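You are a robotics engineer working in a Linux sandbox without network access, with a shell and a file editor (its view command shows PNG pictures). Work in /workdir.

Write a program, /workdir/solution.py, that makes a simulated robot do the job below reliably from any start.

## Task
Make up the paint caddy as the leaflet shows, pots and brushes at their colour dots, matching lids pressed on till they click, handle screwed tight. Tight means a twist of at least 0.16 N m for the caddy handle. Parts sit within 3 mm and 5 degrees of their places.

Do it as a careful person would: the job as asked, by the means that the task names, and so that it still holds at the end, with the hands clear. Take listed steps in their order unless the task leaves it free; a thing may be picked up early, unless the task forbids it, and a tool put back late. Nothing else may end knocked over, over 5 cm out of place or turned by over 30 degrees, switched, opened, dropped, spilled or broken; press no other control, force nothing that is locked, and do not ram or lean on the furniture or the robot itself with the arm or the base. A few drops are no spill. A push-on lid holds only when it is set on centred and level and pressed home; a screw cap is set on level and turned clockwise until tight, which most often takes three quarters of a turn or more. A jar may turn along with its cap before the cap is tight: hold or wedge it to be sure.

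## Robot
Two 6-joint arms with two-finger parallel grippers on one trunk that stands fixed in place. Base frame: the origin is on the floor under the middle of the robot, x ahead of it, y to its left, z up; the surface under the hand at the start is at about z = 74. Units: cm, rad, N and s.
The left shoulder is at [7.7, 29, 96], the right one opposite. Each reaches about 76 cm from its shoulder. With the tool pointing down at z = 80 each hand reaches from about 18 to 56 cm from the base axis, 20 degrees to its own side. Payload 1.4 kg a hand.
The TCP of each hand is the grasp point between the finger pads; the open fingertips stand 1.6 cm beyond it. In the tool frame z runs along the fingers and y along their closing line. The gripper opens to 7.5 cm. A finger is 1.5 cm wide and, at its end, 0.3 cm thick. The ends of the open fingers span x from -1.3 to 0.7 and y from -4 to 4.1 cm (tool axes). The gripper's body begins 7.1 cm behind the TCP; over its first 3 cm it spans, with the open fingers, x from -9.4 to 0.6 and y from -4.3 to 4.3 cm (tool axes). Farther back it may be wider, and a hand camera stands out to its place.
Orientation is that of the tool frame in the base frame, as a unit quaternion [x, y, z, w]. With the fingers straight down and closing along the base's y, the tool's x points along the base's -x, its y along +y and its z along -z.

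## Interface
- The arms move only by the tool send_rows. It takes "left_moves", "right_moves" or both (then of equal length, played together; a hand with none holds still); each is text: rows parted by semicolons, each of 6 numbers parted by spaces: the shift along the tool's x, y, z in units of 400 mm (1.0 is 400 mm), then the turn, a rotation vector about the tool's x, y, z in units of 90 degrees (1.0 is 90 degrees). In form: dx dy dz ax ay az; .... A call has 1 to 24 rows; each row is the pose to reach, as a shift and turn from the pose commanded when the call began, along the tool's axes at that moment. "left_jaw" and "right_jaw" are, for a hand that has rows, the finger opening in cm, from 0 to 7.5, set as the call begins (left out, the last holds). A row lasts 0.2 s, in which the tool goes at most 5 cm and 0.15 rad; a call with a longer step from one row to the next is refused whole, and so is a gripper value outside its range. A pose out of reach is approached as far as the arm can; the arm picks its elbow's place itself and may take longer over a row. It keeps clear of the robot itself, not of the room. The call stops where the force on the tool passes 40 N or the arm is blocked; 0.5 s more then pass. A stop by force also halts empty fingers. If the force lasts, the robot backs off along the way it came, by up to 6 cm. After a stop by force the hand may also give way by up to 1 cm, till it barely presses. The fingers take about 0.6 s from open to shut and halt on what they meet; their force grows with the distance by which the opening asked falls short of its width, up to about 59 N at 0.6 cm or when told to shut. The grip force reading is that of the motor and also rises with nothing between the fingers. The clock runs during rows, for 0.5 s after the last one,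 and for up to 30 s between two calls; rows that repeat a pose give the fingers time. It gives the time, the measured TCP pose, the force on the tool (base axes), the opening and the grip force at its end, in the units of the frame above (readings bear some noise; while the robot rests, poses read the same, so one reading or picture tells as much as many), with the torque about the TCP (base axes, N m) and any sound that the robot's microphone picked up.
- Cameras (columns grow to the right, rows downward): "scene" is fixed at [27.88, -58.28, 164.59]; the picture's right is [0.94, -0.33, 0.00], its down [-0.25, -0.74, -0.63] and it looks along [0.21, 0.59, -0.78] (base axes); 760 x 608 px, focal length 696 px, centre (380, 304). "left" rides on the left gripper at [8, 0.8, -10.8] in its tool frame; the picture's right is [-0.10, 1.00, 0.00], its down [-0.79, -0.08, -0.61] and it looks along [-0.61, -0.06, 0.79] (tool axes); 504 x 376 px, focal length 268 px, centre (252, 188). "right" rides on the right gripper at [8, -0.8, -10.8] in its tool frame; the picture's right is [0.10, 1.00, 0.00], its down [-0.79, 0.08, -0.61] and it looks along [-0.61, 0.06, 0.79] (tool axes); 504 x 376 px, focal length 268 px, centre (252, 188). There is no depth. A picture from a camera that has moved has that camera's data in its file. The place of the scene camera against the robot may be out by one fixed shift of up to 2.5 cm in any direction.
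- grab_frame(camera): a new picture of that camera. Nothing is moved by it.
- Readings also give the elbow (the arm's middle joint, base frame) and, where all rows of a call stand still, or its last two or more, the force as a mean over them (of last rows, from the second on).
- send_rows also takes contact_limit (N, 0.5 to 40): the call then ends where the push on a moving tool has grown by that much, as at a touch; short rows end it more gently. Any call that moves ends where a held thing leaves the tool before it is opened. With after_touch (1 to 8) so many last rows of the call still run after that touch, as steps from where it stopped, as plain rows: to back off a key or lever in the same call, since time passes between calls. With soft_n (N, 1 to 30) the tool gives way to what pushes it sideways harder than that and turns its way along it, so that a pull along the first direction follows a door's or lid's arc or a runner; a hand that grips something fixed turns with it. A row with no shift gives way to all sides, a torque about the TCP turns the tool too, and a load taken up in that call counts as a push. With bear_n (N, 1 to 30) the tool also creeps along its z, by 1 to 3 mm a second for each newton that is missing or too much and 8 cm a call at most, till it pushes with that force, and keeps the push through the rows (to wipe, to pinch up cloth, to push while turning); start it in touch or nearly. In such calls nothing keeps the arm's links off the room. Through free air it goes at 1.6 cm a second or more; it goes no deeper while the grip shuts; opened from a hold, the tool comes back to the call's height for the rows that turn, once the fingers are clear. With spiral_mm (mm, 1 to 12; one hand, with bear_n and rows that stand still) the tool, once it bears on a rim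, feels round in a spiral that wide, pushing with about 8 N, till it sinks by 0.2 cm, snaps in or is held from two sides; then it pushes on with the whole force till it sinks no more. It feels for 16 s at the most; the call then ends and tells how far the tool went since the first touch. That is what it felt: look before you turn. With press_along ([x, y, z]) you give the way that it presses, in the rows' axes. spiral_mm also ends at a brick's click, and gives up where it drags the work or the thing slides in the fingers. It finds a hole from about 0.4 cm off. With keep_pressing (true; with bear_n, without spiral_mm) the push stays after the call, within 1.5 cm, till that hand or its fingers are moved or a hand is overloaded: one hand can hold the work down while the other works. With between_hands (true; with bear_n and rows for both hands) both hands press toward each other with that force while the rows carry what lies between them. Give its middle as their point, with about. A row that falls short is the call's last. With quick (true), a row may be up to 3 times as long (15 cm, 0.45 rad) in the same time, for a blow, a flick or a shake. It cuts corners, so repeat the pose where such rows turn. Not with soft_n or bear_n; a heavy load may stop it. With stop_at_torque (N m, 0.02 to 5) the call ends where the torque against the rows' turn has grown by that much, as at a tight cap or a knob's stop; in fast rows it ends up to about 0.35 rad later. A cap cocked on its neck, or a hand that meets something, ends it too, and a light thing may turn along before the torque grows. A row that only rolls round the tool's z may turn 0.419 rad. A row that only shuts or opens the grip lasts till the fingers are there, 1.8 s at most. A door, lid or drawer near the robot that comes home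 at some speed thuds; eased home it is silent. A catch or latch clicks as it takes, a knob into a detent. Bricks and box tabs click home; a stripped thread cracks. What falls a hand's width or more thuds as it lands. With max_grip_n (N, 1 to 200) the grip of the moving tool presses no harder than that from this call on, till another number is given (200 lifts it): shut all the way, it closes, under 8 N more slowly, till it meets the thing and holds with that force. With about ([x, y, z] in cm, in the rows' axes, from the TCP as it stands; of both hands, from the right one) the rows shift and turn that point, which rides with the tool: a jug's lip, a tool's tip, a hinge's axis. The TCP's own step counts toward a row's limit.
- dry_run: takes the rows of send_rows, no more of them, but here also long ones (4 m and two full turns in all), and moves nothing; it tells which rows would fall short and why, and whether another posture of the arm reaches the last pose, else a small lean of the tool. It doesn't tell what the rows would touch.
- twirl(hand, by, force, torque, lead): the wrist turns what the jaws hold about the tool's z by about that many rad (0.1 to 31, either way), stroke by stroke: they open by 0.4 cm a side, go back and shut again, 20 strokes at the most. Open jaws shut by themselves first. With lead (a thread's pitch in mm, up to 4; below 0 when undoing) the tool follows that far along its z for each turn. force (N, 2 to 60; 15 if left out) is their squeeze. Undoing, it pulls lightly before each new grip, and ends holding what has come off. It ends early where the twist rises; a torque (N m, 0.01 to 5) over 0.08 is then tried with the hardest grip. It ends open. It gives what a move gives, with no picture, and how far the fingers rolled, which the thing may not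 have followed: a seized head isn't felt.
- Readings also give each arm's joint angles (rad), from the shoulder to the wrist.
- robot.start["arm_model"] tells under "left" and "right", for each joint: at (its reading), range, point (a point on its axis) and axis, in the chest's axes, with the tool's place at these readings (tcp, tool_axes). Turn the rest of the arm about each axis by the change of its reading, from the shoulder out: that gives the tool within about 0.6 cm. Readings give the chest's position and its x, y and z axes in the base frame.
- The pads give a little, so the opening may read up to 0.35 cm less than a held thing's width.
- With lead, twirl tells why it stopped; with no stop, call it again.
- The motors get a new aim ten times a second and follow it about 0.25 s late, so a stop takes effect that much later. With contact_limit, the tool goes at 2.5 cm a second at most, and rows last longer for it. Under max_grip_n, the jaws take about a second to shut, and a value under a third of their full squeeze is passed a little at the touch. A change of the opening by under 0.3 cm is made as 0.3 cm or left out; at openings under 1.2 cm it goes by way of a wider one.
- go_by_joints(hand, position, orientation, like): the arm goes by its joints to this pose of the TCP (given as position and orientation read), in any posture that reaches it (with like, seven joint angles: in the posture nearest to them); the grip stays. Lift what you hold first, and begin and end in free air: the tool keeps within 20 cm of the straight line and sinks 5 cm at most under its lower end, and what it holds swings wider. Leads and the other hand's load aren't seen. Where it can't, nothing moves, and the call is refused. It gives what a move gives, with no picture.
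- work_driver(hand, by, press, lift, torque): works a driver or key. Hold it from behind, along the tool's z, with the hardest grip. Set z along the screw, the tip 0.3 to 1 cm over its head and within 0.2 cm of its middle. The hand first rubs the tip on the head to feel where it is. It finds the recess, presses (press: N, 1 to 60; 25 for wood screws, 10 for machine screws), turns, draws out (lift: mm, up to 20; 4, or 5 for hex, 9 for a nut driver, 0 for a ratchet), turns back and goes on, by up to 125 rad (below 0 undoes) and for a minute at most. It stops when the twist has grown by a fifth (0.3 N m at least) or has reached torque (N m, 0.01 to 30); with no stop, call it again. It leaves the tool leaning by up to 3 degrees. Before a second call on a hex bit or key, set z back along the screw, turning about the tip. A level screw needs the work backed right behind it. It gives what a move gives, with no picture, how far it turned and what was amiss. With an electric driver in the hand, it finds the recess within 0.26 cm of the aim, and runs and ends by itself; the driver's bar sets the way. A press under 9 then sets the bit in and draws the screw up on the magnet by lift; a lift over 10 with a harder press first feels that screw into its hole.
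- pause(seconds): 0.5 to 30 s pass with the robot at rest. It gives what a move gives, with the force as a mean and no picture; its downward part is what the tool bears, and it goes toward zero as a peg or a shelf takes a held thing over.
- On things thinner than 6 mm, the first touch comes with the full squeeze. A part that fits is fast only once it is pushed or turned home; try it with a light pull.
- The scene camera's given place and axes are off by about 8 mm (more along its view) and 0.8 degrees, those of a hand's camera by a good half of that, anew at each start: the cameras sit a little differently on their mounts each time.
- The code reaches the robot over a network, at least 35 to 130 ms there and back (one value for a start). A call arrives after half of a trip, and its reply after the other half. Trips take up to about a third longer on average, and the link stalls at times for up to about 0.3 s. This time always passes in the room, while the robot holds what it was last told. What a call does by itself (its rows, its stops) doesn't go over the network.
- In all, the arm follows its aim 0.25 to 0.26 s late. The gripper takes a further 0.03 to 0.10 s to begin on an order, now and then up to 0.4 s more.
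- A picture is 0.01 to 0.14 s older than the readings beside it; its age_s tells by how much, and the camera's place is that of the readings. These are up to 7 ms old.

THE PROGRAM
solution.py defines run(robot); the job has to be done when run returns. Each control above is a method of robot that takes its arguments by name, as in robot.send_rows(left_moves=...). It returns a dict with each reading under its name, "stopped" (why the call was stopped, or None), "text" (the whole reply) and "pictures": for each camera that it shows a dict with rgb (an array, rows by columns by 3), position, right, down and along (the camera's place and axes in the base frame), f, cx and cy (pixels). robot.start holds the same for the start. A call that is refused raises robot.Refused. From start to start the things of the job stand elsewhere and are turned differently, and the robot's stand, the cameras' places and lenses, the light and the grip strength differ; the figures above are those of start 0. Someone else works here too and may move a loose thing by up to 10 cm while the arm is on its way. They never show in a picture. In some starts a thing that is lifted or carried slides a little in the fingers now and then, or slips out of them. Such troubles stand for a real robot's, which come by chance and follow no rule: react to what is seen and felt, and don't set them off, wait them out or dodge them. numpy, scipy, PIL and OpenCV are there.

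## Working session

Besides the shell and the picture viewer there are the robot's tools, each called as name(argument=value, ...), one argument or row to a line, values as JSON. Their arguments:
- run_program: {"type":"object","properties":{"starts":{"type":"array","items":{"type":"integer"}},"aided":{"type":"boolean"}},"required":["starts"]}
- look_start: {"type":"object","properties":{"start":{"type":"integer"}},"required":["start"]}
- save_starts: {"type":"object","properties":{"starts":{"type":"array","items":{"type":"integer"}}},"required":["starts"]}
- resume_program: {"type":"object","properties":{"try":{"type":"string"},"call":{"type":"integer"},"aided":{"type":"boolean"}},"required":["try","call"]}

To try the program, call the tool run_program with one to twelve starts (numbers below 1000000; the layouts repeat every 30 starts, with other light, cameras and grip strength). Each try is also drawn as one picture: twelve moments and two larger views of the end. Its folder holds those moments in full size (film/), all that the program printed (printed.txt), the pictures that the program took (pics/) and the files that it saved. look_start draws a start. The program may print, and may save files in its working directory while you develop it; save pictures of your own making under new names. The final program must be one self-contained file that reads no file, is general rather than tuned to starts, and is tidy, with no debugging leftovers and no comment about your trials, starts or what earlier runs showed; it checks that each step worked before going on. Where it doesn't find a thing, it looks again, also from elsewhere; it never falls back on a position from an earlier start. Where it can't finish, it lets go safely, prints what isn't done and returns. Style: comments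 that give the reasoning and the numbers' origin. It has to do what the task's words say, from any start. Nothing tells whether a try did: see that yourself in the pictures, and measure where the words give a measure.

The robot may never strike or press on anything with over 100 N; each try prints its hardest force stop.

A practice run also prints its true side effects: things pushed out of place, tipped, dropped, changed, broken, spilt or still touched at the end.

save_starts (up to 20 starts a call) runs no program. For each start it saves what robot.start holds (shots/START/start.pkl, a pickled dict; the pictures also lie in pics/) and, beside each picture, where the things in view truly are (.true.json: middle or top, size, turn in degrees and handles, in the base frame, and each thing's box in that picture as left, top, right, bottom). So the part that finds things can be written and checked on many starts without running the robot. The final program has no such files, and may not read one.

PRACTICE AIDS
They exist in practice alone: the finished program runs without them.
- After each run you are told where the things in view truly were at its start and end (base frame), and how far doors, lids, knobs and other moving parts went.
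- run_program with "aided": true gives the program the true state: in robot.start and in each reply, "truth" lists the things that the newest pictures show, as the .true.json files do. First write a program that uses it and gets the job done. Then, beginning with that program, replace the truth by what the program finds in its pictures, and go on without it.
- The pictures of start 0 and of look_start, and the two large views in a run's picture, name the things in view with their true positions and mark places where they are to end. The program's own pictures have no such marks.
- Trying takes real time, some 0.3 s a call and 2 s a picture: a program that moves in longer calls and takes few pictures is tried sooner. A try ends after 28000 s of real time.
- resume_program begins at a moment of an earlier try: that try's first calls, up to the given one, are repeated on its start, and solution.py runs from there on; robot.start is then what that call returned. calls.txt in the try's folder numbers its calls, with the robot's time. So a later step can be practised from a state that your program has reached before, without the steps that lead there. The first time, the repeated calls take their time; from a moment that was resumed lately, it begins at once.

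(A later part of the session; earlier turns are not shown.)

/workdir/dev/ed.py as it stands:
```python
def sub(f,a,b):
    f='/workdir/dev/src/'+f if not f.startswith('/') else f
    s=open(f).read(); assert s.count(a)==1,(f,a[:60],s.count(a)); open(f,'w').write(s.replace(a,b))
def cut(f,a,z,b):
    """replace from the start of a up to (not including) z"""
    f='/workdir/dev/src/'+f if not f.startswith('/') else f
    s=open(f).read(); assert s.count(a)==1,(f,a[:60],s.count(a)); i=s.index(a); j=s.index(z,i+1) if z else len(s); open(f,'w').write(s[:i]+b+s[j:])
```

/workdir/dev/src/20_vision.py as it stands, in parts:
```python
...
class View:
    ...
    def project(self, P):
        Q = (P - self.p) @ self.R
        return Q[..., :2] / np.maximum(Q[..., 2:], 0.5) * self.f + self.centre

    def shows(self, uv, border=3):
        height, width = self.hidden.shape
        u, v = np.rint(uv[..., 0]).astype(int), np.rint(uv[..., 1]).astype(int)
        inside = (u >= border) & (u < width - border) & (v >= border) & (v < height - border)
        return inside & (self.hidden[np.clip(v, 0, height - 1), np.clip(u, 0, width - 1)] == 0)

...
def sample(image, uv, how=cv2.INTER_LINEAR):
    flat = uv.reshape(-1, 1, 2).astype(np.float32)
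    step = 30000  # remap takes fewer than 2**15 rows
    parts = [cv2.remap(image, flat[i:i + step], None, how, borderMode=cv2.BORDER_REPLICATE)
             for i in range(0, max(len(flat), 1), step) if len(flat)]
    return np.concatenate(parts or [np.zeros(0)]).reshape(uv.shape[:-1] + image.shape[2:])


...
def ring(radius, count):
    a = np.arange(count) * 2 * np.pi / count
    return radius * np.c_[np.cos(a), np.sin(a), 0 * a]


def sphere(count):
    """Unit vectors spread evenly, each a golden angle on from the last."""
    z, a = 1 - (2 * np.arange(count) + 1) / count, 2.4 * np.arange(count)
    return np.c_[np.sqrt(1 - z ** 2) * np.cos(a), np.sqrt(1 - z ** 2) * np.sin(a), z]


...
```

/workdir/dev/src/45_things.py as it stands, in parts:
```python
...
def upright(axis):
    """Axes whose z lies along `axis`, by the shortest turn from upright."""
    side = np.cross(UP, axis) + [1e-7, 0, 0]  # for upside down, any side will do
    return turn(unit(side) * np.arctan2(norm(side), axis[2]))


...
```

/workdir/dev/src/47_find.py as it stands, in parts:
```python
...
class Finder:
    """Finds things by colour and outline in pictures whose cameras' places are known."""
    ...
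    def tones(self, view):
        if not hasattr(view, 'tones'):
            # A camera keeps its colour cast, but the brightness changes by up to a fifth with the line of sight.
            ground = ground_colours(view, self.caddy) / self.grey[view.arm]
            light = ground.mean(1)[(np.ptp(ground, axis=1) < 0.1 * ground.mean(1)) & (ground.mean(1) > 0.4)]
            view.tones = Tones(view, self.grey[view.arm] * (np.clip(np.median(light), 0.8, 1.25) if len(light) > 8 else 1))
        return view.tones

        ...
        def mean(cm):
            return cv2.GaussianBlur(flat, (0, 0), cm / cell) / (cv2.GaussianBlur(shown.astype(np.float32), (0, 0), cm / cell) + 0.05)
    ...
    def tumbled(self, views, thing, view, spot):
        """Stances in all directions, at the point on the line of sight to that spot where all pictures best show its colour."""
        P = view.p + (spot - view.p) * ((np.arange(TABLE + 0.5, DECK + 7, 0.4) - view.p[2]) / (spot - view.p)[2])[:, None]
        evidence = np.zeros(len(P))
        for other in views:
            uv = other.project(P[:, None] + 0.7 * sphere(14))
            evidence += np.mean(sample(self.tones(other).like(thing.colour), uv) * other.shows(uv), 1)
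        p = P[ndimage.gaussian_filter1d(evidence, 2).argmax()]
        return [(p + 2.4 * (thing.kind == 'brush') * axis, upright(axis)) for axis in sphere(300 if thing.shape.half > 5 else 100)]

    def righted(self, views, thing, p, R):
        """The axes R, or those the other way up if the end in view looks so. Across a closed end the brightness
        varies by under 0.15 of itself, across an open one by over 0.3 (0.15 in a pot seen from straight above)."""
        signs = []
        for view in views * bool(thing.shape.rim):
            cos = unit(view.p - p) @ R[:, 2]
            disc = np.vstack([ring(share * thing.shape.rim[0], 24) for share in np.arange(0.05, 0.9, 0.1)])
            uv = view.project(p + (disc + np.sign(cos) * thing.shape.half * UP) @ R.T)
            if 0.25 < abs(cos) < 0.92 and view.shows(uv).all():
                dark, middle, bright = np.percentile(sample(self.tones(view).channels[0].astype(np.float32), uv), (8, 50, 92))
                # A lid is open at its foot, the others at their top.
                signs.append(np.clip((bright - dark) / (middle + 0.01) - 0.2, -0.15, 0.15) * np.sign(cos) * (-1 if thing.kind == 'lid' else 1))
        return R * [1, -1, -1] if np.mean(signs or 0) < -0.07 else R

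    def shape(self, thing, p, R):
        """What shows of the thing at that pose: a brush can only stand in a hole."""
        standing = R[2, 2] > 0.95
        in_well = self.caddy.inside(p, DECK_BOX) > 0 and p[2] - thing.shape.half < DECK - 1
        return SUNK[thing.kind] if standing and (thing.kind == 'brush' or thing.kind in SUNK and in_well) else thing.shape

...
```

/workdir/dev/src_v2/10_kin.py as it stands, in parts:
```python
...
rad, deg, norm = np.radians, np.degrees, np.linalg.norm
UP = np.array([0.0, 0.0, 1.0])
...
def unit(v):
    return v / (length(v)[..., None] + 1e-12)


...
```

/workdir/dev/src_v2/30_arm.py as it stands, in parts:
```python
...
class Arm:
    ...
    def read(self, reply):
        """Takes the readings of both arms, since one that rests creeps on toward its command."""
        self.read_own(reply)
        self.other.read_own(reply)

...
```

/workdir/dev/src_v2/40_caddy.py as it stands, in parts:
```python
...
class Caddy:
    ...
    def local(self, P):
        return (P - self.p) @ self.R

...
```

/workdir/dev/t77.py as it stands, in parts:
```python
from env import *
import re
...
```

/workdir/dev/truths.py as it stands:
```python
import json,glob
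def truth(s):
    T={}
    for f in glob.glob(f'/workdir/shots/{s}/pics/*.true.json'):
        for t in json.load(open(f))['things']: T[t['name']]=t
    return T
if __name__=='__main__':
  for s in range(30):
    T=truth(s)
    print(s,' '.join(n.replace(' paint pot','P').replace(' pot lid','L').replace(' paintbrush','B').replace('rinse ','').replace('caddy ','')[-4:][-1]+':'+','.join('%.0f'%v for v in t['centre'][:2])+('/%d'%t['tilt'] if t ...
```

```bash
cd /workdir/dev; cat env.py; (time python t77.py '028_start15[6-7]' pot,lid) 2>&1 | tail -20
```

```text
import sys,glob,pickle,time,json
for f in sorted(glob.glob('/workdir/dev/src/[1-8]*.py')): exec(compile(open(f).read(),f,'exec'))
from truths import truth
np.set_printoptions(precision=2,suppress=True,linewidth=200)
DEBUG=0
class Rb:
    def __init__(s,st): s.start=st
def mkview(d):
    v=View.__new__(View); v.__dict__.update(d); 
    if v.rgb.ndim<3: v.rgb=cv2.imdecode(v.rgb,-1); v.hidden=cv2.imdecode(v.hidden,-1)
    v.rgb=v.rgb.astype(np.float32); return v
def loadrun(d):
    L=pickle.load(open(d+'/log.pkl','rb')); b=Bench(Rb(L['start']))
    b.caddy=Caddy(L['caddy'][0][:2],rotvec(L['caddy'][1])[2])
    for s,a in b.arms.items():
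        A=L['arms'][s]; a.errors=A['errors']; a.sightings=A['sightings']; a.finger_fit=Fit(*A['ff']) if A['ff'] else None
    return L,b
ORG=np.array([54.7,29.4,DECK])
def survey(d):
    st=int(d.split('start')[1]); T=truth(st); L,b=loadrun(d); X=pickle.load(open(d+'/re.pkl','rb'))
    for s,a in b.arms.items(): a.errors=X['arms'][s]['errors']; a.sightings=X['arms'][s]['sightings']
    off=T['orange paintbrush']['centre'][1]
    for t in T.values(): t['p']=b.caddy.p+b.caddy.R@(np.array(t['centre'])-ORG-[0,off,0])
    T={n.replace('paint pot','pot').replace('pot lid','lid').replace('paintbrush','brush').replace('rinse','grey').replace('caddy','brown'):t for n,t in T.items()}
    V=[]
    for s,vd in X['V']: v=mkview(vd); v.arm=b.arms[s]; V.append(v)
    return b,V,T
RUNS=sorted(glob.glob('/workdir/runs/009*')+glob.glob('/workdir/runs/010*'))
def kept(d):
    L,b=loadrun(d if '/' in d else glob.glob('/workdir/runs/'+d)[0]); V=[]
    for s,vd in L['views']: v=mkview(vd); v.arm=b.arms[s]; V.append(v)
    b.finder=Finder(b.caddy,V[:24])
    return L,b,V
def draw(v,outl=(),k=1,box=None):
    im=v.rgb.clip(0,255).astype(np.uint8); x0,y0,x1,y1=box or (0,0,im.shape[1],im.shape[0])
    M=np.array([[1/k,0,x0-.5+.5/k],[0,1/k,y0-.5+.5/k]])
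    im=cv2.warpAffine(im,M,(int((x1-x0)*k),int((y1-y0)*k)),flags=cv2.INTER_CUBIC|cv2.WARP_INVERSE_MAP)
    for P in outl:
        uv=v.project(P); sh=v.shows(uv)
        for (x,y),s in zip((uv-[x0,y0]+.5)*k-.5,sh): cv2.circle(im,(int(round(x)),int(round(y))),1 if k>1 else 0,(255,0,255) if s else (0,255,255),-1)
    return im
def sheet(ims,n=4,name='m'):
    ims=list(ims)
    while len(ims)%n: ims.append(0*ims[0])
    cv2.imwrite('/workdir/v/%s.png'%name,np.vstack([np.hstack(ims[i:i+n]) for i in range(0,len(ims),n)])[...,::-1])
def tname(n): return tuple(n.replace('paint pot','pot').replace('pot lid','lid').replace('paintbrush','brush').replace('rinse','grey').replace('caddy','brown').split()[::-1])
def truthat(L,b,call=None):
    T={}
    for r in [L['start']]+[l['r'] for l in L['log'][:call]]:
        for t in r.get('truth') or []:
            if 'block' not in t['name']: T[tname(t['name'])]=dict(t)
    off=[t for t in L['start']['truth'] if t['name']=='orange paintbrush'][0]['centre'][1]
    for t in T.values(): t['p']=b.caddy.p+b.caddy.R@(np.array(t['centre'])-ORG-[0,off,0])
    return T
156 ('pot', 'red') 29 9 ('0.72', array([-18.92,  28.11,  -2.33]), 'tilt 0') | true (array([-18.9,  28.1,  -2.3]), 0) 3s
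156 ('pot', 'yellow') 47 9 ('0.81', array([-9.56, 17.61, -1.56]), 'tilt 180') | true (array([-9.5, 17.6, -1.4]), 0) 3s
156 ('lid', 'yellow') 88 2 ('0.75', array([-2.39, -3.08,  1.34]), 'tilt 149') | true (array([-2.4, -3.1,  1.3]), 152) 0s
156 ('lid', 'blue') 230 2 ('0.84', array([-0.33, -0.57,  0.56]), 'tilt 0') | true (array([-0.2, -0.6,  0.4]), 180) 0s
157 ('pot', 'black') 42 9 ('0.68', array([ 0.89, 28.25, -1.43]), 'tilt 178') | true (array([ 1. , 28.2, -1.4]), 0) 5s
157 ('pot', 'blue') 64 2 ('0.85', array([-0.14, 13.01, -1.63]), 'tilt 88') | true (array([-0.2, 13. , -1.7]), 90) 1s
157 ('lid', 'blue') 88 9 ('1.00', array([ -4.56, -40.76,  -2.9 ]), 'tilt 0') | true (array([ -4.5, -40.7,  -3. ]), 0) 2s

real	0m24.449s
user	0m23.317s
sys	0m1.017s
```

```bash
cd /workdir/dev; cat src/30_arm.py
```

```text
# ---------------------------------------------------------------- one arm

class Trouble(Exception):
    """A step did not work; the text tells why."""


class Arm:
    """An arm with soft, sticking joints whose readings are off by degrees: its command, and a model of where it truly is."""

    STIFFNESS = np.array([80.0, 80, 80, 10, 10, 10])  # N m/rad, from the force read at known command offsets
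    # Friction stops each joint this far short of its command, moving up and moving down. Refined as the arm moves.
    TRAIL = rad([[0.33, 1.3, 0.9, 1.25, 0.95, 0.8], [-0.33, -1.7, -1.25, -1.3, -0.95, -0.8]])
    # The errors of the readings, as expected and their spread (from fits to pictures of the caddy). For each joint:
    # zero offset, sag per unit of weight, play and gain. Then shift and tilt of the shoulder and of the camera's mount.
    EXPECTED = np.r_[rad([0, 0.1, 1.2, 1.2, 0, 0]), rad([0, 0.04, -0.12, 1, 0.63, 0]), -rad([0.19, 0.13, 0.03, 0.07, 0.15, 0.07]),
                     rad([0.12, 0.06, -0.17, 0.16, -0.07, 0]), 0, 0, 0, rad([0, -0.94]), np.zeros(6)]
    SPREAD = np.r_[rad([3, 0.45, 0.45, 2.6, 1.8, 2.7]), rad([0.01, 0.01, 0.03, 0.12, 0.2, 0.1]), rad([0.03] * 6),
                   rad([0.05, 0.06, 0.1, 0.06, 0.15, 0.06]), 3, 3, 0.3, rad([0.25, 0.35]), [0.5] * 3, rad([0.35] * 3)]
    MIDDLE = rad([0, 25, 75, 65, 0, 0])  # the usual posture, about which the gains count

    def __init__(self, robot, side):
        start = robot.start
        self.robot, self.side = robot, side
        self.kin = Kinematics(start['arm_model'][side], np.array(start['chest position']))
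        self.trail, self.errors = self.TRAIL.copy(), self.EXPECTED.copy()
        self.other = None
        self.read_own(start)
        self.command = self.q.copy()
        p, R = self.kin.pose(self.q)
        given = View(start['pictures'][side])
        self.mount = R.T @ (given.p - p), R.T @ given.R
        self.sightings, self.finger_fit = [], None
        self.load = self.rest = None  # the thing in the fingers, and where it is to be set down if not in its place
        self.heard = ''

    def read(self, reply):
        """Takes the readings of both arms, since one that rests creeps on toward its command."""
        self.read_own(reply)
        self.other.read_own(reply)

    def read_own(self, reply):
        # The joints read to 0.0005 rad and the TCP to 0.01 cm, so the TCP's reading sharpens the joints'.
        q = self.kin.angles(reply[self.side + '_joint angles'])
        axes, points, tcp, _ = self.kin.chain(q)
        J, miss = np.cross(axes, tcp - points).T, np.array(reply[self.side + '_position']) - tcp
        self.q = q + J.T @ np.linalg.solve(J @ J.T + np.eye(3) * (0.01 / 0.0005) ** 2, miss)
        self.gap = reply[self.side + '_finger_gap']
        self.reply = reply

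    # -- where it truly is

    def slack(self):
        """To which side each joint's play is taken up, -1 to 1."""
        return np.tanh(2 * (self.command - self.q) / self.TRAIL[0])

    def weight(self, q):
        """The torque of the arm's own weight on each joint (kg dm), from rough masses of its four main parts."""
        axes, points, _, R = self.kin.chain(q)
        middles = [(points[..., i, :] + points[..., i + 1, :]) / 2 for i in (1, 2, 3)] + [points[..., 4, :] + 6 * R[..., 2]]
        torque = np.zeros_like(q)
        for middle, mass, borne_by in zip(middles, (1.3, 1.0, 0.5, 0.8), (2, 3, 4, 6)):
            lever = middle[..., None, :] - points
            torque[..., :borne_by] += mass / 10 * (lever[..., 0] * axes[..., 1] - lever[..., 1] * axes[..., 0])[..., :borne_by]
        return torque

    def true_angles(self, q, slack, x, weight=None):
        return q + x[:6] + x[6:12] * (self.weight(q) if weight is None else weight) + x[12:18] * slack + x[18:24] * (q - self.MIDDLE)

    def chain(self, q, slack=0.0, errors=None, weight=None):
        """The joints' true axes and points and the tool's true pose at the readings q."""
        x = self.errors if errors is None else errors
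        axes, points, p, R = self.kin.chain(self.true_angles(q, slack, x, weight))
        tilt, base = rot('x', x[27]) @ rot('y', x[28]), self.kin.base
        return axes @ tilt.T, (points - base) @ tilt.T + base + x[24:27], (p - base) @ tilt.T + base + x[24:27], tilt @ R

    def pose(self, q=None):
        """The true TCP position and tool axes, now or at the readings q."""
        return (self.chain(self.q, self.slack()) if q is None else self.chain(q))[2:]

    def readings_for(self, p, R):
        x, base = self.errors, self.kin.base
        tilt = rot('x', x[27]) @ rot('y', x[28])
        true = self.kin.solve((p - base - x[24:27]) @ tilt + base, tilt.T @ R)
        q = true - x[:6]
        for _ in range(2):
            q = q + true - self.true_angles(q, 0, x)
        return q

    def jacobian(self, point, q=None):
        """Shift (cm) and turn of a point that rides with the tool, per radian of each joint."""
        axes, points, _, _ = self.chain(self.q if q is None else q)
        return np.c_[np.cross(axes, point - points), axes].T

    def on_mount(self, p, R, errors=None):
        """The camera's place and axes for a pose of the tool."""
        x = self.errors if errors is None else errors
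        return p + R @ (self.mount[0] + x[29:32]), R @ turn(x[32:35]) @ self.mount[1]

    def locate(self, view):
        """Places a picture of this hand's camera by the model as it now stands."""
        view.tool = self.chain(*view.state)[2:]
        view.p, view.R = self.on_mount(*view.tool)

    # -- looking

    def look(self):
        """A picture from the hand's camera, placed by the arm's model, with the gripper's own parts hidden."""
        self.read(self.robot.pause(seconds=0.5))  # the joints creep on for a moment after a move
        p, R = self.pose()
        view = View(self.robot.grab_frame(camera=self.side)['pictures'][self.side], *self.on_mount(p, R))
        view.arm, view.gap, view.tool, view.state = self, self.gap, (p, R), (self.q, self.slack())
        for side in (-1, 1):
            view.cover(p + finger(side, self.gap) @ R.T)
        view.cover(p + PALM @ R.T)
        return view

    def fit_fingers(self, views):
        """Finds how the camera sits on its mount from the outline of the fingers, in pictures at different openings."""
        plain = []
        for view in views:
            view = copy.copy(view)
            (view.p, view.R), view.hidden = self.mount, np.zeros_like(view.hidden)
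            plain.append(view)
        # The mount's error turns about the camera, which a turn about the TCP mimics only together with a shift.
        lever = np.eye(6)
        lever[:3, 3:] = np.cross(self.mount[0], np.eye(3)).T * -1
        prior = lever.T @ spread(0.5, 0.4) @ lever
        self.finger_fit = align(plain, finger_outline, np.zeros(3), np.eye(3), prior, (24, 16, 10, 6, 4, 3, 2, 2), 6)
        self.calibrate()

    def note(self, view, fit, p, R):
        """Keeps a fit of the caddy, which stands at p and R, as one more measurement of the arm's errors."""
        q, slack = view.state
        J = self.jacobian(p, q)
        # Besides the picture's own uncertainty, the model misses each joint by about 0.06 degrees.
        covariance = np.linalg.inv(fit.information + spread(5, 20)) + J @ J.T * rad(0.06) ** 2 + np.linalg.inv(spread(0.02, 0.02))
        self.sightings.append((q, slack, view.R.T @ (fit.p - view.p), view.R.T @ fit.R @ R.T, p,
                               np.linalg.inv(np.linalg.cholesky(covariance))))
        self.calibrate()

    def calibrate(self):
        """Least squares for the errors over all sightings of the caddy and the fit of the fingers."""
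        if self.sightings:
            q, slack, seen_p, seen_R, true_p, whiten = map(np.array, zip(*self.sightings))
            weight = self.weight(q)
        if self.finger_fit:
            root = np.linalg.cholesky(self.finger_fit.information + spread(5, 20)).T
            fingers = self.mount[1].T @ (self.finger_fit.p - self.mount[0]), self.mount[1].T @ self.finger_fit.R

        def misses(x):
            parts = [(x - self.EXPECTED) / self.SPREAD]
            if self.finger_fit:
                p, R = self.on_mount(np.zeros(3), np.eye(3), x)
                parts.append(root @ np.r_[p + R @ fingers[0], rotvec(R @ fingers[1])])
            if self.sightings:
                p, R = self.on_mount(*self.chain(q, slack, x, weight)[2:], x)
                parts.append(apply(whiten, np.c_[p + apply(R, seen_p) - true_p, rotvec(R @ seen_R)]).ravel())
            return np.concatenate(parts)

        result = least_squares(misses, self.errors, x_scale=self.SPREAD, loss='soft_l1', f_scale=2.5, max_nfev=60, ftol=1e-4)
        self.errors, self.misfit = result.x, result.fun

    # -- moving

    def send(self, path, jaw=None, retreating=False, **options):
        """Commands these joint angles one after the other, in rows within the robot's 5 cm and 0.15 rad."""
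        rows, a = [], self.command
        for b in path:
            (pa, Ra), (pb, Rb) = self.kin.pose(a), self.kin.pose(b)
            count = int(max(norm(pb - pa) / 4, norm(rotvec(Ra.T @ Rb)) / 0.12, np.abs(b - a).max() / 0.15)) + 1
            rows += [a + (b - a) * (i + 1) / count for i in range(count)]
            a = b
        rows = np.clip(rows, self.kin.range[:, 0] + 0.004, self.kin.range[:, 1] - 0.004)
        rows[:, 2] = np.maximum(rows[:, 2], self.kin.bend + 0.12)  # a straight elbow would make the robot cut the row short
        if jaw is not None:
            options[self.side + '_jaw'] = float(np.clip(jaw, 0, 7.5))
        for i in range(0, len(rows), 24):
            (p0, R0), (P, R) = self.kin.pose(self.command), self.kin.pose(rows[i:i + 24])
            steps = np.c_[(P - p0) @ R0 / 40, rotvec(R0.T @ R) / (np.pi / 2)]
            options[self.side + '_moves'] = ';'.join(' '.join('%.6f' % v for v in step) for step in steps)
            try:
                self.read(self.robot.send_rows(**options))
            except self.robot.Refused as why:
                raise Trouble('the %s arm refused a move: %s' % (self.side, why)) from why
            self.command = rows[i:i + 24][-1]
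            self.heard += self.reply['text']
            if self.reply['stopped'] or 'out of reach' in self.reply['text']:
                why = self.reply['stopped']
                if why:  # a stop makes the measured pose the command of the resting arm too
                    self.other.command = self.other.q.copy()
                self.reset_command()
                if not why and not retreating:  # it may be up against the other arm, and the way it came is sure to be free
                    self.send(rows[norm(rows[:i + 24] - self.q, axis=1).argmin()::-1][:4], retreating=True)
                raise Trouble('the %s arm was stopped: %s' % (self.side, why or 'out of reach'))

    def reset_command(self):
        """After a stop the robot has changed its command in a way that isn't told; a joint move sets it anew."""
        p, R = self.kin.pose(self.q)
        self.command = self.q.copy()
        # It is refused too near the robot's body or the other hand, so shifts away from those come next.
        for shift in ((0, 0, 0.3), (0, 0, 1.5), (2.5, 0, 1.5), (1, 3 * np.sign(self.kin.base[1]), 2), (-2, 0, 3), (4, 0, 5)):
            goal = self.kin.solve(p + shift, R)
            try:
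                self.read(self.robot.go_by_joints(hand=self.side, position=list(p + shift), like=self.reply[self.side + '_joint angles'],
                                                  orientation=list(Rotation.from_matrix(R).as_quat())))
            except self.robot.Refused:
                continue
            self.command = self.q.copy() if np.isnan(goal).any() else goal
            return

    def lead(self, way):
        """What friction holds each joint back by, for ways from -1 (down) to 1 (up)."""
        return self.trail.mean(0) + np.clip(way, -1, 1) * (self.trail[0] - self.trail[1]) / 2

    def move(self, path, **options):
        """Takes the readings along `path` through free air: each joint's command runs ahead by its friction."""
        path = np.vstack([self.q, path])
        # Easing in over the last step halves the scatter of where the joints stick.
        path = np.vstack([path[:-1], path[-2] + np.array([0.55, 0.85, 0.97, 0.999, 1])[:, None] * (path[-1] - path[-2])])
        steps, whole = np.diff(path, axis=0), path[-1] - path[0]
        moving = np.abs(path - self.q).max(0) > rad(0.12)  # finer steps drown in the joints' sticking
        leads = self.lead(np.sign(steps))
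        # A joint that is to stay is left well inside its friction. The first row takes up most of the others' slack,
        # so that they set off together.
        resting = np.clip(self.command, self.q + self.lead(-0.7), self.q + self.lead(0.7))
        try:
            self.send(np.where(moving, np.vstack([self.q + self.lead(0.7 * np.sign(steps[0])), path[1:] + leads]), resting), **options)
        except Trouble as why:
            # At the end of a lift at long reach, friction alone adds up to a lag that the robot takes for a blocked arm.
            start, end, now = self.pose(np.array([path[0], path[-1], self.q]))[0]
            if 'blocked' in str(why) and now[2] > start[2] + 1 and norm(now - end) < 1.8:
                return
            raise
        for j in np.flatnonzero((np.abs(whole) > rad(1)) & (steps[-1] * whole > 0)):
            way = int(whole[j] < 0)
            share = np.clip((self.command[j] - self.q[j]) / self.TRAIL[way, j], 0.5, 1.6)
            self.trail[way, j] += 0.25 * (share * self.TRAIL[way, j] - self.trail[way, j])

    def press(self, path, point, force, twist=(0, 0, 0), **options):
        """Goes along `path` in touch with something. The joints are springs, so commands that lie beyond the path by
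        torque over stiffness make `point` (tool axes) push with `force` (N) and `twist` (N m): one for all rows, or one each."""
        p, R = self.pose(path)
        wrench = np.c_[np.broadcast_to(force, p.shape) / 100, np.broadcast_to(twist, p.shape)]
        give = np.array([w @ self.jacobian(at, q) for w, at, q in zip(wrench, p + R @ point, path)]) / self.STIFFNESS
        # Friction is made up for in the direction in which a joint moves or, where it hardly does, pushes.
        steps = np.diff(np.vstack([self.q, path]), axis=0)
        self.send(path + give + self.lead(steps / rad(0.1) + 0.5 * np.clip(give / self.TRAIL[0], -1, 1)), **options)

    def relax(self):
        """Takes the push off all joints, where they stand."""
        self.send([self.q + self.lead(0)])

    def path(self, p, R):
        path = self.readings_for(p, R)
        if (self.kin.margin(path) < -0.01).any():
            raise Trouble('the way is out of reach')
        return path

    def line(self, p, R, step=2.0):
        """The readings along a straight way of the tool from where it is to p and R."""
        p0, R0 = self.pose(self.q)
        w = rotvec(R @ R0.T)
        count = int(max(norm(p - p0) / step, norm(w) / rad(3 * step))) + 1
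        t = np.arange(1, count + 1)[:, None] / count
        return self.path(p0 + t * (p - p0), turn(t * w) @ R0)

    def back_off(self, way, distance):
        """Moves the tool that way or, where the joints don't allow it, as nearly so as they do."""
        p, R = self.pose(self.q)
        toward = unit(np.r_[(self.kin.base - p)[:2], 0])
        for step in (way, unit(way + UP), UP, unit(UP + 0.5 * toward), unit(UP - 0.5 * toward), way / 2):
            if self.kin.margin(self.readings_for(p + distance * step, R)) > 0:
                return self.move(self.line(p + distance * step, R))

    def trim(self, point, goal, within, tries=4):
        """Brings `point` (tool axes) over or under `goal`. The big joints stick by 2 to 3 mm at the hand and the wrist's
        by a third of that, so the wrist does it alone where it can."""
        for _ in range(tries):
            p, R = self.pose()
            miss = (goal - p - R @ point)[:2]
            if norm(miss) < within:
                return
            J = self.jacobian(p + R @ point)[:2]
            best = (np.inf,)
            for joints in ([3], [4], [3, 4], [1, 4], [2, 4], [0, 3], [0, 1], [0, 2]):
                step = np.zeros(6)
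                step[joints] = np.linalg.lstsq(J[:, joints], miss, rcond=None)[0]
                full = self.jacobian(p + R @ point)
                cost = (norm(J @ step - miss) ** 2 + np.sum((J[:, joints] * rad(0.2)) ** 2)
                        + (0.15 * (full[2] @ step)) ** 2 + (0.05 * deg(norm(full[3:] @ step))) ** 2)
                best = min(best, (cost, step), key=lambda option: option[0])
            self.move([self.q + best[1]])

    def grip(self, jaw, **options):
        self.send([self.command], jaw=jaw, **options)

    # -- what it holds

    def load_pose(self):
        p, R = self.pose()
        return p + R @ self.load.held[0], R @ self.load.held[1]

    def tool_for(self, p, R):
        """Where the tool has to be for its load to have the middle p and the axes R."""
        R = R @ self.load.held[1].T
        return p - R @ self.load.held[0], R
```

```bash
cd /workdir/dev; cat > t78.py <<'E'
import sys
src=open('t77.py').read()
from env import *
_r=Finder.righted
def righted(self,views,thing,p,R):
    out=[]
    for view in views*bool(thing.shape.rim):
        cos = unit(view.p - p) @ R[:, 2]
        disc = np.vstack([ring(share * thing.shape.rim[0], 24) for share in np.arange(0.05, 0.9, 0.1)])
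        uv = view.project(p + (disc + np.sign(cos) * thing.shape.half * UP) @ R.T)
        d,m,b=np.percentile(sample(self.tones(view).channels[0].astype(np.float32), uv), (8, 50, 92))
        out.append('cos %.2f d %.0f sh %d v %.2f'%(cos,norm(view.p-p),view.shows(uv).all(),(b-d)/(m+.01)))
    print('   ',thing.name,self.caddy.local(p),'Rz %.2f'%R[2,2],out)
    return _r(self,views,thing,p,R)
Finder.righted=righted
exec(src.replace('from env import *',''))
E
python t78.py '028_start15[6-8]' pot,lid
```

```text
    red pot [ 7.7  -4.76 -0.7 ] Rz 0.86 ['cos 0.87 d 37 sh 1 v 0.31', 'cos 0.95 d 38 sh 1 v 0.23']
    red pot [ 7.84 -4.6  -0.44] Rz 0.76 ['cos 0.85 d 37 sh 0 v 0.30', 'cos 0.97 d 38 sh 0 v 0.23', 'cos 0.89 d 45 sh 0 v 0.29']
    red pot [-18.92  28.11  -2.33] Rz 1.00 ['cos 0.94 d 30 sh 1 v 0.22', 'cos 0.89 d 33 sh 1 v 0.22', 'cos 0.93 d 34 sh 0 v 0.15', 'cos 0.86 d 37 sh 1 v 0.26']
    red pot [ 5.82 -6.9  -0.83] Rz 0.74 ['cos 0.93 d 37 sh 1 v 1.47', 'cos 1.00 d 37 sh 1 v 1.42', 'cos 0.99 d 43 sh 1 v 1.37', 'cos 0.99 d 45 sh 1 v 1.47', 'cos 0.88 d 45 sh 1 v 1.85']
156 ('pot', 'red') 29 9 ('0.72', array([-18.92,  28.11,  -2.33]), 'tilt 0') | true (array([-18.9,  28.1,  -2.3]), 0) 3s
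    yellow pot [ 8.07  0.77 -0.22] Rz 0.80 ['cos 0.88 d 37 sh 0 v 0.43', 'cos 0.97 d 38 sh 0 v 0.33']
    yellow pot [ 7.13 -0.11 -2.2 ] Rz 0.85 ['cos 0.98 d 38 sh 1 v 1.69', 'cos 0.94 d 39 sh 1 v 1.60', 'cos 0.96 d 41 sh 1 v 1.52']
    yellow pot [-9.56 17.61 -1.56] Rz -1.00 ['cos -0.93 d 31 sh 1 v 0.15', 'cos -0.75 d 37 sh 1 v 0.16', 'cos -0.85 d 37 sh 1 v 0.14', 'cos -0.80 d 39 sh 1 v 0.14']
    yellow pot [ 7.94  0.93 -0.42] Rz 0.89 ['cos 0.93 d 37 sh 0 v 0.45', 'cos 0.95 d 38 sh 0 v 0.24', 'cos 0.94 d 40 sh 0 v 0.40', 'cos 0.62 d 40 sh 0 v 0.33', 'cos 0.87 d 41 sh 0 v 0.23']
156 ('pot', 'yellow') 47 9 ('0.81', array([-9.56, 17.61, -1.56]), 'tilt 180') | true (array([-9.5, 17.6, -1.4]), 0) 3s
    yellow lid [-2.39 -3.08  1.34] Rz -0.85 ['cos -0.57 d 30 sh 0 v 0.43', 'cos -0.48 d 33 sh 1 v 0.49']
156 ('lid', 'yellow') 88 2 ('0.75', array([-2.39, -3.08,  1.34]), 'tilt 149') | true (array([-2.4, -3.1,  1.3]), 152) 0s
    blue lid [-0.33 -0.57  0.56] Rz 1.00 ['cos 0.69 d 38 sh 0 v 0.43', 'cos 0.80 d 39 sh 0 v 0.51']
    blue lid [-1.15  0.05  1.81] Rz 1.00 ['cos 0.69 d 36 sh 0 v 0.44', 'cos 0.80 d 38 sh 0 v 0.50']
156 ('lid', 'blue') 230 2 ('0.84', array([-0.33, -0.57,  0.56]), 'tilt 0') | true (array([-0.2, -0.6,  0.4]), 180) 0s
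    black pot [-7.23 -3.78  1.99] Rz 1.00 ['cos 0.78 d 31 sh 1 v 0.18', 'cos 0.88 d 32 sh 1 v 0.87']
    black pot [-7.87 -2.14  2.19] Rz 1.00 ['cos 0.90 d 31 sh 1 v 0.12', 'cos 0.79 d 31 sh 1 v 1.34']
    black pot [-10.09  -0.55  -1.23] Rz 1.00 ['cos 0.85 d 33 sh 1 v 0.40', 'cos 0.94 d 33 sh 1 v 0.35']
    black pot [-5.08  6.73 -3.84] Rz 0.67 ['cos 0.85 d 35 sh 0 v 0.25', 'cos 0.79 d 39 sh 1 v 0.24']
    black pot [-7.05 -8.27 -1.78] Rz 0.92 ['cos 0.90 d 35 sh 1 v 0.21', 'cos 0.99 d 37 sh 1 v 0.31', 'cos 0.98 d 38 sh 1 v 0.30']
    black pot [-7.66 -2.28  2.01] Rz 1.00 ['cos 0.90 d 31 sh 1 v 0.13', 'cos 0.79 d 31 sh 1 v 0.82', 'cos 0.89 d 33 sh 1 v 0.09']
    black pot [-5.47  7.5  -1.01] Rz 0.73 ['cos 0.90 d 32 sh 0 v 0.27', 'cos 0.95 d 36 sh 1 v 0.29', 'cos 0.95 d 37 sh 1 v 0.34']
    black pot [-10.23  -0.44  -1.42] Rz 1.00 ['cos 0.85 d 33 sh 1 v 0.43', 'cos 0.94 d 33 sh 1 v 0.28', 'cos 0.94 d 35 sh 1 v 0.37']
    black pot [ 0.89 28.25 -1.43] Rz -1.00 ['cos -0.89 d 26 sh 1 v 0.20', 'cos -0.86 d 27 sh 1 v 0.20', 'cos -0.72 d 37 sh 1 v 0.30', 'cos -0.76 d 39 sh 0 v 0.18', 'cos -0.70 d 44 sh 0 v 0.29']
    black pot [ 8.1   8.07 -5.43] Rz 0.89 ['cos 0.97 d 34 sh 0 v 0.51', 'cos 0.87 d 38 sh 0 v 0.30', 'cos 0.99 d 42 sh 0 v 1.06', 'cos 0.98 d 43 sh 0 v 0.33', 'cos 0.97 d 48 sh 0 v 0.71']
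    black pot [-6.17 10.7  -4.13] Rz 0.94 ['cos 0.94 d 31 sh 1 v 0.65', 'cos 0.97 d 34 sh 1 v 0.25', 'cos 0.90 d 39 sh 0 v 0.24', 'cos 0.75 d 40 sh 0 v 0.28', 'cos 0.89 d 43 sh 1 v 0.80']
    black pot [-6.69  8.51 -3.55] Rz 0.82 ['cos 0.88 d 32 sh 1 v 0.82', 'cos 0.97 d 33 sh 1 v 0.57', 'cos 0.91 d 38 sh 1 v 0.34', 'cos 0.81 d 39 sh 1 v 0.32', 'cos 0.91 d 44 sh 0 v 0.66']
157 ('pot', 'black') 42 9 ('0.68', array([ 0.89, 28.25, -1.43]), 'tilt 178') | true (array([ 1. , 28.2, -1.4]), 0) 6s
    blue pot [-0.14 13.01 -1.63] Rz -0.04 ['cos -0.10 d 37 sh 1 v 0.24', 'cos -0.53 d 40 sh 1 v 0.38']
    blue pot [-9.44  6.88  2.27] Rz 1.00 ['cos 0.81 d 30 sh 1 v 0.67', 'cos 0.88 d 31 sh 1 v 0.12']
    blue pot [-8.32  9.06  6.58] Rz 0.92 ['cos 0.99 d 27 sh 1 v 1.49', 'cos 0.84 d 28 sh 1 v 0.23']
157 ('pot', 'blue') 64 2 ('0.85', array([-0.14, 13.01, -1.63]), 'tilt 88') | true (array([-0.2, 13. , -1.7]), 90) 1s
    blue lid [ -4.4  -40.82  -3.04] Rz 1.00 ['cos 0.70 d 42 sh 1 v 0.01']
    blue lid [ -4.4  -40.84  -3.07] Rz 1.00 ['cos 0.80 d 40 sh 1 v 0.02', 'cos 0.70 d 43 sh 1 v 0.01']
    blue lid [ -4.56 -40.76  -2.9 ] Rz 1.00 ['cos 0.93 d 26 sh 0 v 0.04', 'cos 0.81 d 35 sh 0 v 0.44', 'cos 0.78 d 36 sh 1 v 0.02', 'cos 0.80 d 40 sh 1 v 0.02', 'cos 0.78 d 41 sh 0 v 0.02']
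157 ('lid', 'blue') 88 9 ('1.00', array([ -4.56, -40.76,  -2.9 ]), 'tilt 0') | true (array([ -4.5, -40.7,  -3. ]), 0) 2s
    red lid [  1.28 -14.08   0.41] Rz 1.00 ['cos 0.77 d 35 sh 1 v 0.04', 'cos 0.74 d 38 sh 1 v 0.02']
158 ('lid', 'red') 74 2 ('0.92', array([  1.28, -14.08,   0.41]), 'tilt 0') | true (array([  1.2, -14.1,   0.4]), 0) 0s
    green lid [ -5.16 -23.5   -4.52] Rz 1.00 ['cos 0.69 d 45 sh 1 v 0.51']
    green lid [ -6.2  -22.43  -3.07] Rz 1.00 ['cos 0.70 d 43 sh 1 v 0.50', 'cos 0.72 d 49 sh 0 v 0.42']
    green lid [ -5.95 -22.74  -3.38] Rz -0.99 ['cos -0.60 d 44 sh 1 v 0.53', 'cos -0.61 d 50 sh 1 v 0.44']
    green lid [ -6.19 -22.41  -3.07] Rz 1.00 ['cos 0.70 d 43 sh 1 v 0.51', 'cos 0.72 d 49 sh 0 v 0.41']
    green lid [-8.04 -1.43  0.37] Rz 1.00 ['cos 0.82 d 33 sh 1 v 0.15', 'cos 0.81 d 33 sh 1 v 0.33', 'cos 0.86 d 35 sh 1 v 0.15', 'cos 0.89 d 36 sh 1 v 0.18']
158 ('lid', 'green') 89 9 ('0.76', array([ -5.95, -22.74,  -3.38]), 'tilt 171') | true (array([ -6.2, -22.5,  -3. ]), 180) 2s
    black lid [ -8.33 -38.08  -2.89] Rz 1.00 ['cos 0.86 d 27 sh 1 v 0.07', 'cos 0.93 d 30 sh 1 v 0.06']
    black lid [  4.4  -20.6   -3.04] Rz 1.00 ['cos 0.78 d 36 sh 1 v 0.17', 'cos 0.55 d 42 sh 1 v 0.33']
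158 ('lid', 'black') 99 2 ('0.91', array([ -8.33, -38.08,  -2.89]), 'tilt 0') | true (array([ -8.3, -38. ,  -3. ]), 0) 1s
```

```bash
cd /workdir/dev; cat > e1.py <<'E'
from ed import *
f='src/47_find.py'
sub(f,'''        return [(p + 2.4 * (thing.kind == 'brush') * axis, upright(axis)) for axis in sphere(300 if thing.shape.half > 5 else 100)]
''','''        # Upside down it has nearly the same outline, so that is left to `righted`.
        return [(p + 2.4 * (thing.kind == 'brush') * axis, upright(axis)) for axis in sphere(300 if thing.shape.half > 5 else 100) if axis[2] > -0.5]
''')
cut(f,'''        """The axes R, or those the other way up''','''    def shape(self, thing, p, R):''','''        """The axes R, or those the other way up if the end in view looks so. Across a closed end the brightness mostly
        varies by under 0.1 of itself; across a lid's open foot by over 0.4, across a pot's mouth by over 0.14."""
        signs, (usual, open_end) = [], (0.25, -1) if thing.kind == 'lid' else (0.12, 1)
        for view in views * bool(thing.shape.rim):
            cos = unit(view.p - p) @ R[:, 2]
            disc = np.vstack([ring(share * thing.shape.rim[0], 24) for share in np.arange(0.05, 0.9, 0.1)])
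            uv = view.project(p + (disc + np.sign(cos) * thing.shape.half * UP) @ R.T)
            if 0.25 < abs(cos) < 0.92 and view.shows(uv).mean() > 0.75:
                dark, middle, bright = np.percentile(sample(self.tones(view).channels[0].astype(np.float32), uv[view.shows(uv)]), (8, 50, 92))
                signs.append(np.clip((bright - dark) / (middle + 0.01) - usual, -0.1, 0.1) * np.sign(cos) * open_end)
        return R * [1, -1, -1] if np.mean(signs or 0) < -0.04 else R

''')
E
cat ed.py; python e1.py; sed -n '/def righted/,/def shape/p' src/47_find.py; python t77.py '028_start15*'
```

```text
def sub(f,a,b):
    f='/workdir/dev/src/'+f if not f.startswith('/') else f
    s=open(f).read(); assert s.count(a)==1,(f,a[:60],s.count(a)); open(f,'w').write(s.replace(a,b))
def cut(f,a,z,b):
    """replace from the start of a up to (not including) z"""
    f='/workdir/dev/src/'+f if not f.startswith('/') else f
    s=open(f).read(); assert s.count(a)==1,(f,a[:60],s.count(a)); i=s.index(a); j=s.index(z,i+1) if z else len(s); open(f,'w').write(s[:i]+b+s[j:])
    def righted(self, views, thing, p, R):
        """The axes R, or those the other way up if the end in view looks so. Across a closed end the brightness
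        varies by under 0.15 of itself, across an open one by over 0.3 (0.15 in a pot seen from straight above)."""
        signs = []
        for view in views * bool(thing.shape.rim):
            cos = unit(view.p - p) @ R[:, 2]
            disc = np.vstack([ring(share * thing.shape.rim[0], 24) for share in np.arange(0.05, 0.9, 0.1)])
            uv = view.project(p + (disc + np.sign(cos) * thing.shape.half * UP) @ R.T)
            if 0.25 < abs(cos) < 0.92 and view.shows(uv).all():
                dark, middle, bright = np.percentile(sample(self.tones(view).channels[0].astype(np.float32), uv), (8, 50, 92))
                # A lid is open at its foot, the others at their top.
                signs.append(np.clip((bright - dark) / (middle + 0.01) - 0.2, -0.15, 0.15) * np.sign(cos) * (-1 if thing.kind == 'lid' else 1))
        return R * [1, -1, -1] if np.mean(signs or 0) < -0.07 else R

    def shape(self, thing, p, R):
150 ('pot', 'red') 29 2 ('0.90', array([ 7.67, -3.5 ,  1.72]), 'tilt 94') | true (array([ 7.7, -3.5,  1.7]), 91) 1s
150 ('lid', 'white') 92 18 ('0.94', array([ -4.91, -28.65,  -2.9 ]), 'tilt 0') | true (array([ -4.9, -28.6,  -3. ]), 0) 11s
151 ('lid', 'white') 53 9 ('0.95', array([1.3 , 1.87, 1.46]), 'tilt 32') | true (array([1.3, 1.9, 1.4]), 33) 6s
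151 ('lid', 'blue') 81 2 ('0.95', array([0.91, 2.49, 0.56]), 'tilt 180') | true (array([0.9, 2.5, 0.4]), 180) 0s
151 ('beaker', 'grey') 199 18 ('0.81', array([ -3.08, -13.97,   1.62]), 'tilt 60') | true (array([ -3.1, -14. ,   1.5]), 62) 12s
152 ('pot', 'white') 44 2 ('0.94', array([ 5.26, 16.17, -1.5 ]), 'tilt 90') | true (array([ 5.4, 16.1, -1.7]), 90) 2s
152 ('pot', 'black') 56 2 ('0.58', array([-6.72, 30.72, -1.47]), 'tilt 0') | true (array([-6.8, 30.7, -1.4]), 0) 1s
152 ('brush', 'orange') 103 2 ('0.92', array([  5.75, -19.8 ,  -2.91]), 'tilt 90') | true (array([ 10.5, -18.5,  -3. ]), 90) 1s
152 ('handle', 'brown') 144 2 ('0.82', array([-0.  , 23.48, -1.88]), 'tilt 87') | true None 2s
155 ('brush', 'teal') 78 9 ('0.77', array([  8.28, -31.03,  -0.09]), 'tilt 77') | true (array([ 12.8, -31.3,  -1.2]), 103) 2s
155 ('beaker', 'grey') 101 9 ('0.70', array([  7.86, -35.19,   2.74]), 'tilt 1') | true (array([  7.8, -35.2,   2.8]), 0) 6s
155 ('handle', 'brown') 221 18 MISS | true None 5s
156 ('pot', 'red') 29 9 ('0.72', array([-18.92,  28.11,  -2.33]), 'tilt 0') | true (array([-18.9,  28.1,  -2.3]), 0) 3s
156 ('pot', 'yellow') 47 9 ('0.81', array([-9.56, 17.61, -1.56]), 'tilt 180') | true (array([-9.5, 17.6, -1.4]), 0) 3s
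156 ('lid', 'yellow') 88 2 ('0.75', array([-2.39, -3.08,  1.34]), 'tilt 149') | true (array([-2.4, -3.1,  1.3]), 152) 0s
156 ('lid', 'blue') 230 2 ('0.84', array([-0.33, -0.57,  0.56]), 'tilt 0') | true (array([-0.2, -0.6,  0.4]), 180) 0s
157 ('pot', 'black') 42 9 ('0.68', array([ 0.89, 28.25, -1.43]), 'tilt 178') | true (array([ 1. , 28.2, -1.4]), 0) 6s
157 ('pot', 'blue') 64 2 ('0.85', array([-0.14, 13.01, -1.63]), 'tilt 88') | true (array([-0.2, 13. , -1.7]), 90) 1s
157 ('lid', 'blue') 88 9 ('1.00', array([ -4.56, -40.76,  -2.9 ]), 'tilt 0') | true (array([ -4.5, -40.7,  -3. ]), 0) 2s
158 ('lid', 'red') 74 2 ('0.92', array([  1.28, -14.08,   0.41]), 'tilt 0') | true (array([  1.2, -14.1,   0.4]), 0) 0s
158 ('lid', 'green') 89 9 ('0.76', array([ -5.95, -22.74,  -3.38]), 'tilt 171') | true (array([ -6.2, -22.5,  -3. ]), 180) 2s
158 ('lid', 'black') 99 2 ('0.91', array([ -8.33, -38.08,  -2.89]), 'tilt 0') | true (array([ -8.3, -38. ,  -3. ]), 0) 1s
158 ('beaker', 'grey') 172 9 ('0.82', array([ 14.68, -40.11,  -0.25]), 'tilt 1') | true (array([ 14.5, -40.1,  -0.2]), 0) 7s
159 ('lid', 'red') 64 18 ('1.00', array([-18.47, -36.87,  -3.88]), 'tilt 0') | true (array([-18.5, -36.9,  -3.9]), 0) 2s
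159 ('lid', 'blue') 91 18 ('0.98', array([ -0.38, -41.4 ,  -2.94]), 'tilt 0') | true (array([ -0.4, -41.4,  -3. ]), 0) 2s
159 ('lid', 'green') 118 2 ('0.89', array([-19.36,  -8.21,  -3.94]), 'tilt 0') | true (array([-19.3,  -8.1,  -3.9]), 0) 0s
159 ('handle', 'brown') 178 18 MISS | true (array([10.7, 25.3, -2.2]), 86) 5sTraceback (most recent call last):
  File "/workdir/dev/e1.py", line 3, in <module>
    sub(f,'''        return [(p + 2.4 * (thing.kind == 'brush') * axis, upright(axis)) for axis in sphere(300 if thing.shape.half > 5 else 100)]
    ~~~^^^^^^^^^^^^^^^^^^^^^^^^^^^^^^^^^^^^^^^^^^^^^^^^^^^^^^^^^^^^^^^^^^^^^^^^^^^^^^^^^^^^^^^^^^^^^^^^^^^^^^^^^^^^^^^^^^^^^^^^^^^^^^^^^^^^^^^^^
    ''','''        # Upside down it has nearly the same outline, so that is left to `righted`.
    ^^^^^^^^^^^^^^^^^^^^^^^^^^^^^^^^^^^^^^^^^^^^^^^^^^^^^^^^^^^^^^^^^^^^^^^^^^^^^^^^^^^^^^^^^^
            return [(p + 2.4 * (thing.kind == 'brush') * axis, upright(axis)) for axis in sphere(300 if thing.shape.half > 5 else 100) if axis[2] > -0.5]
            ^^^^^^^^^^^^^^^^^^^^^^^^^^^^^^^^^^^^^^^^^^^^^^^^^^^^^^^^^^^^^^^^^^^^^^^^^^^^^^^^^^^^^^^^^^^^^^^^^^^^^^^^^^^^^^^^^^^^^^^^^^^^^^^^^^^^^^^^^^^^^
    ''')
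    ^^^^
  File "/workdir/dev/ed.py", line 3, in sub
    s=open(f).read(); assert s.count(a)==1,(f,a[:60],s.count(a)); open(f,'w').write(s.replace(a,b))
      ~~~~^^^
FileNotFoundError: [Errno 2] No such file or directory: '/workdir/dev/src/src/47_find.py'
```

```bash
cd /workdir/dev; sed -i "s#f='src/47_find.py'#f='47_find.py'#" e1.py; python e1.py; python t77.py '028_start15[1678]' pot,lid; grep -n -A14 'INJECT drop brown' ../runs/028_start155/out.txt | cut -c1-260 | head -50
```

```text
151 ('lid', 'white') 53 9 ('0.95', array([1.3 , 1.87, 1.46]), 'tilt 32') | true (array([1.3, 1.9, 1.4]), 33) 5s
151 ('lid', 'blue') 81 2 ('0.95', array([0.91, 2.49, 0.56]), 'tilt 180') | true (array([0.9, 2.5, 0.4]), 180) 0s
156 ('pot', 'red') 29 9 ('0.72', array([-18.92,  28.11,  -2.33]), 'tilt 0') | true (array([-18.9,  28.1,  -2.3]), 0) 3s
156 ('pot', 'yellow') 47 9 ('0.76', array([-9.53, 17.6 , -1.5 ]), 'tilt 0') | true (array([-9.5, 17.6, -1.4]), 0) 2s
156 ('lid', 'yellow') 88 2 ('0.73', array([-2.35, -3.1 ,  1.31]), 'tilt 148') | true (array([-2.4, -3.1,  1.3]), 152) 0s
156 ('lid', 'blue') 230 2 ('0.84', array([-0.33, -0.57,  0.56]), 'tilt 180') | true (array([-0.2, -0.6,  0.4]), 180) 0s
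157 ('pot', 'black') 42 9 ('0.67', array([ 0.94, 28.2 , -1.45]), 'tilt 1') | true (array([ 1. , 28.2, -1.4]), 0) 5s
157 ('pot', 'blue') 64 2 ('0.85', array([-0.14, 13.01, -1.63]), 'tilt 88') | true (array([-0.2, 13. , -1.7]), 90) 1s
157 ('lid', 'blue') 88 9 ('1.00', array([ -4.56, -40.76,  -2.9 ]), 'tilt 0') | true (array([ -4.5, -40.7,  -3. ]), 0) 2s
158 ('lid', 'red') 74 2 ('0.92', array([  1.28, -14.08,   0.41]), 'tilt 0') | true (array([  1.2, -14.1,   0.4]), 0) 0s
158 ('lid', 'green') 89 9 ('0.73', array([ -5.93, -22.76,  -3.54]), 'tilt 82') | true (array([ -6.2, -22.5,  -3. ]), 180) 1s
158 ('lid', 'black') 99 2 ('0.91', array([ -8.33, -38.08,  -2.89]), 'tilt 0') | true (array([ -8.3, -38. ,  -3. ]), 0) 1s
253:INJECT drop brown handle [-2.27 -0.74  8.87]
254-  [v220 c993]the brown handle is no longer in the fingers
255-search brown handle
256-  [v221 c1002]  [v222 c1005]  [v223 c1008]  [v224 c1011]  [v225 c1014]  [v226 c1017]  [v227 c1020]  [v228 c1023]  [v229 c1026]  [v230 c1031]  [v231 c1034]  [v232 c1037]  [v233 c1040]  [v234 c1043]  [v235 c1046]  [v236 c1049]  [v237 c1052]  [v238 c1055]the 
257-search brown handle
258-  [v239 c1061]  [v240 c1064]  [v241 c1067]  [v242 c1070]  [v243 c1073]  [v244 c1076]  [v245 c1079]  [v246 c1082]  [v247 c1085]  [v248 c1090]  [v249 c1093]  [v250 c1096]  [v251 c1099]  [v252 c1102]  [v253 c1105]  [v254 c1108]  [v255 c1111]  [v256 c1114]the 
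259-== brown handle False clock 1877
260-  [v257 c1119]  [v258 c1122]  [v259 c1126]  [v260 c1129]  in place? red lid 162 194 0.69 [ 0.09 -0.09 -0.01] [ 0.01 -0.    1.  ]
261-    TRUE [ 0.1 -0.1  2.1] tilt 0 yaw -60.0 [79.9, 81.0]
262-  in place? yellow lid 160 193 0.72 [0.08 0.09 0.02] [ 0.01 -0.    1.  ]
263-    TRUE [0.1 0.1 2.1] tilt 0 yaw 180.0 [79.9, 81.0]
264-  in place? white lid 164 184 0.83 [ 0.02 -0.05  0.03] [ 0.01 -0.01  1.  ]
265-    TRUE [-0.  -0.1  2.1] tilt 0 yaw -30.0 [79.9, 81.0]
266-  in place? black lid 183 218 0.68 [ 0.09  0.09 -0.03] [0.01 0.   1.  ]
267-    TRUE [0.1 0.1 2.1] tilt 0 yaw -59.0 [79.9, 81.0]
```

```bash
cd /workdir/dev; cat show.py; python show.py 028_start155 "(221,222,224,230)" 2 raw; cp ../v/m.png ../v/a.png; python show.py 028_start158 "(89,90,91,92,93,94)" 3 raw
```

```text
from env import *
L,b,V=kept(sys.argv[1]); ims=[]
for i in eval(sys.argv[2]):
    v=V[i]; O=[b.things[k].shape.outline(v,p,R)[0] for k,(p,R,lost,pl) in v.things.items() if p is not None and (p-v.p)@v.R[:,2]>6] if len(sys.argv)<5 else []
    im=draw(v,O); cv2.putText(im,str(i),(5,20),0,.7,(255,255,0),2); ims.append(im)
sheet(ims,int(sys.argv[3]) if len(sys.argv)>3 else 3)
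```

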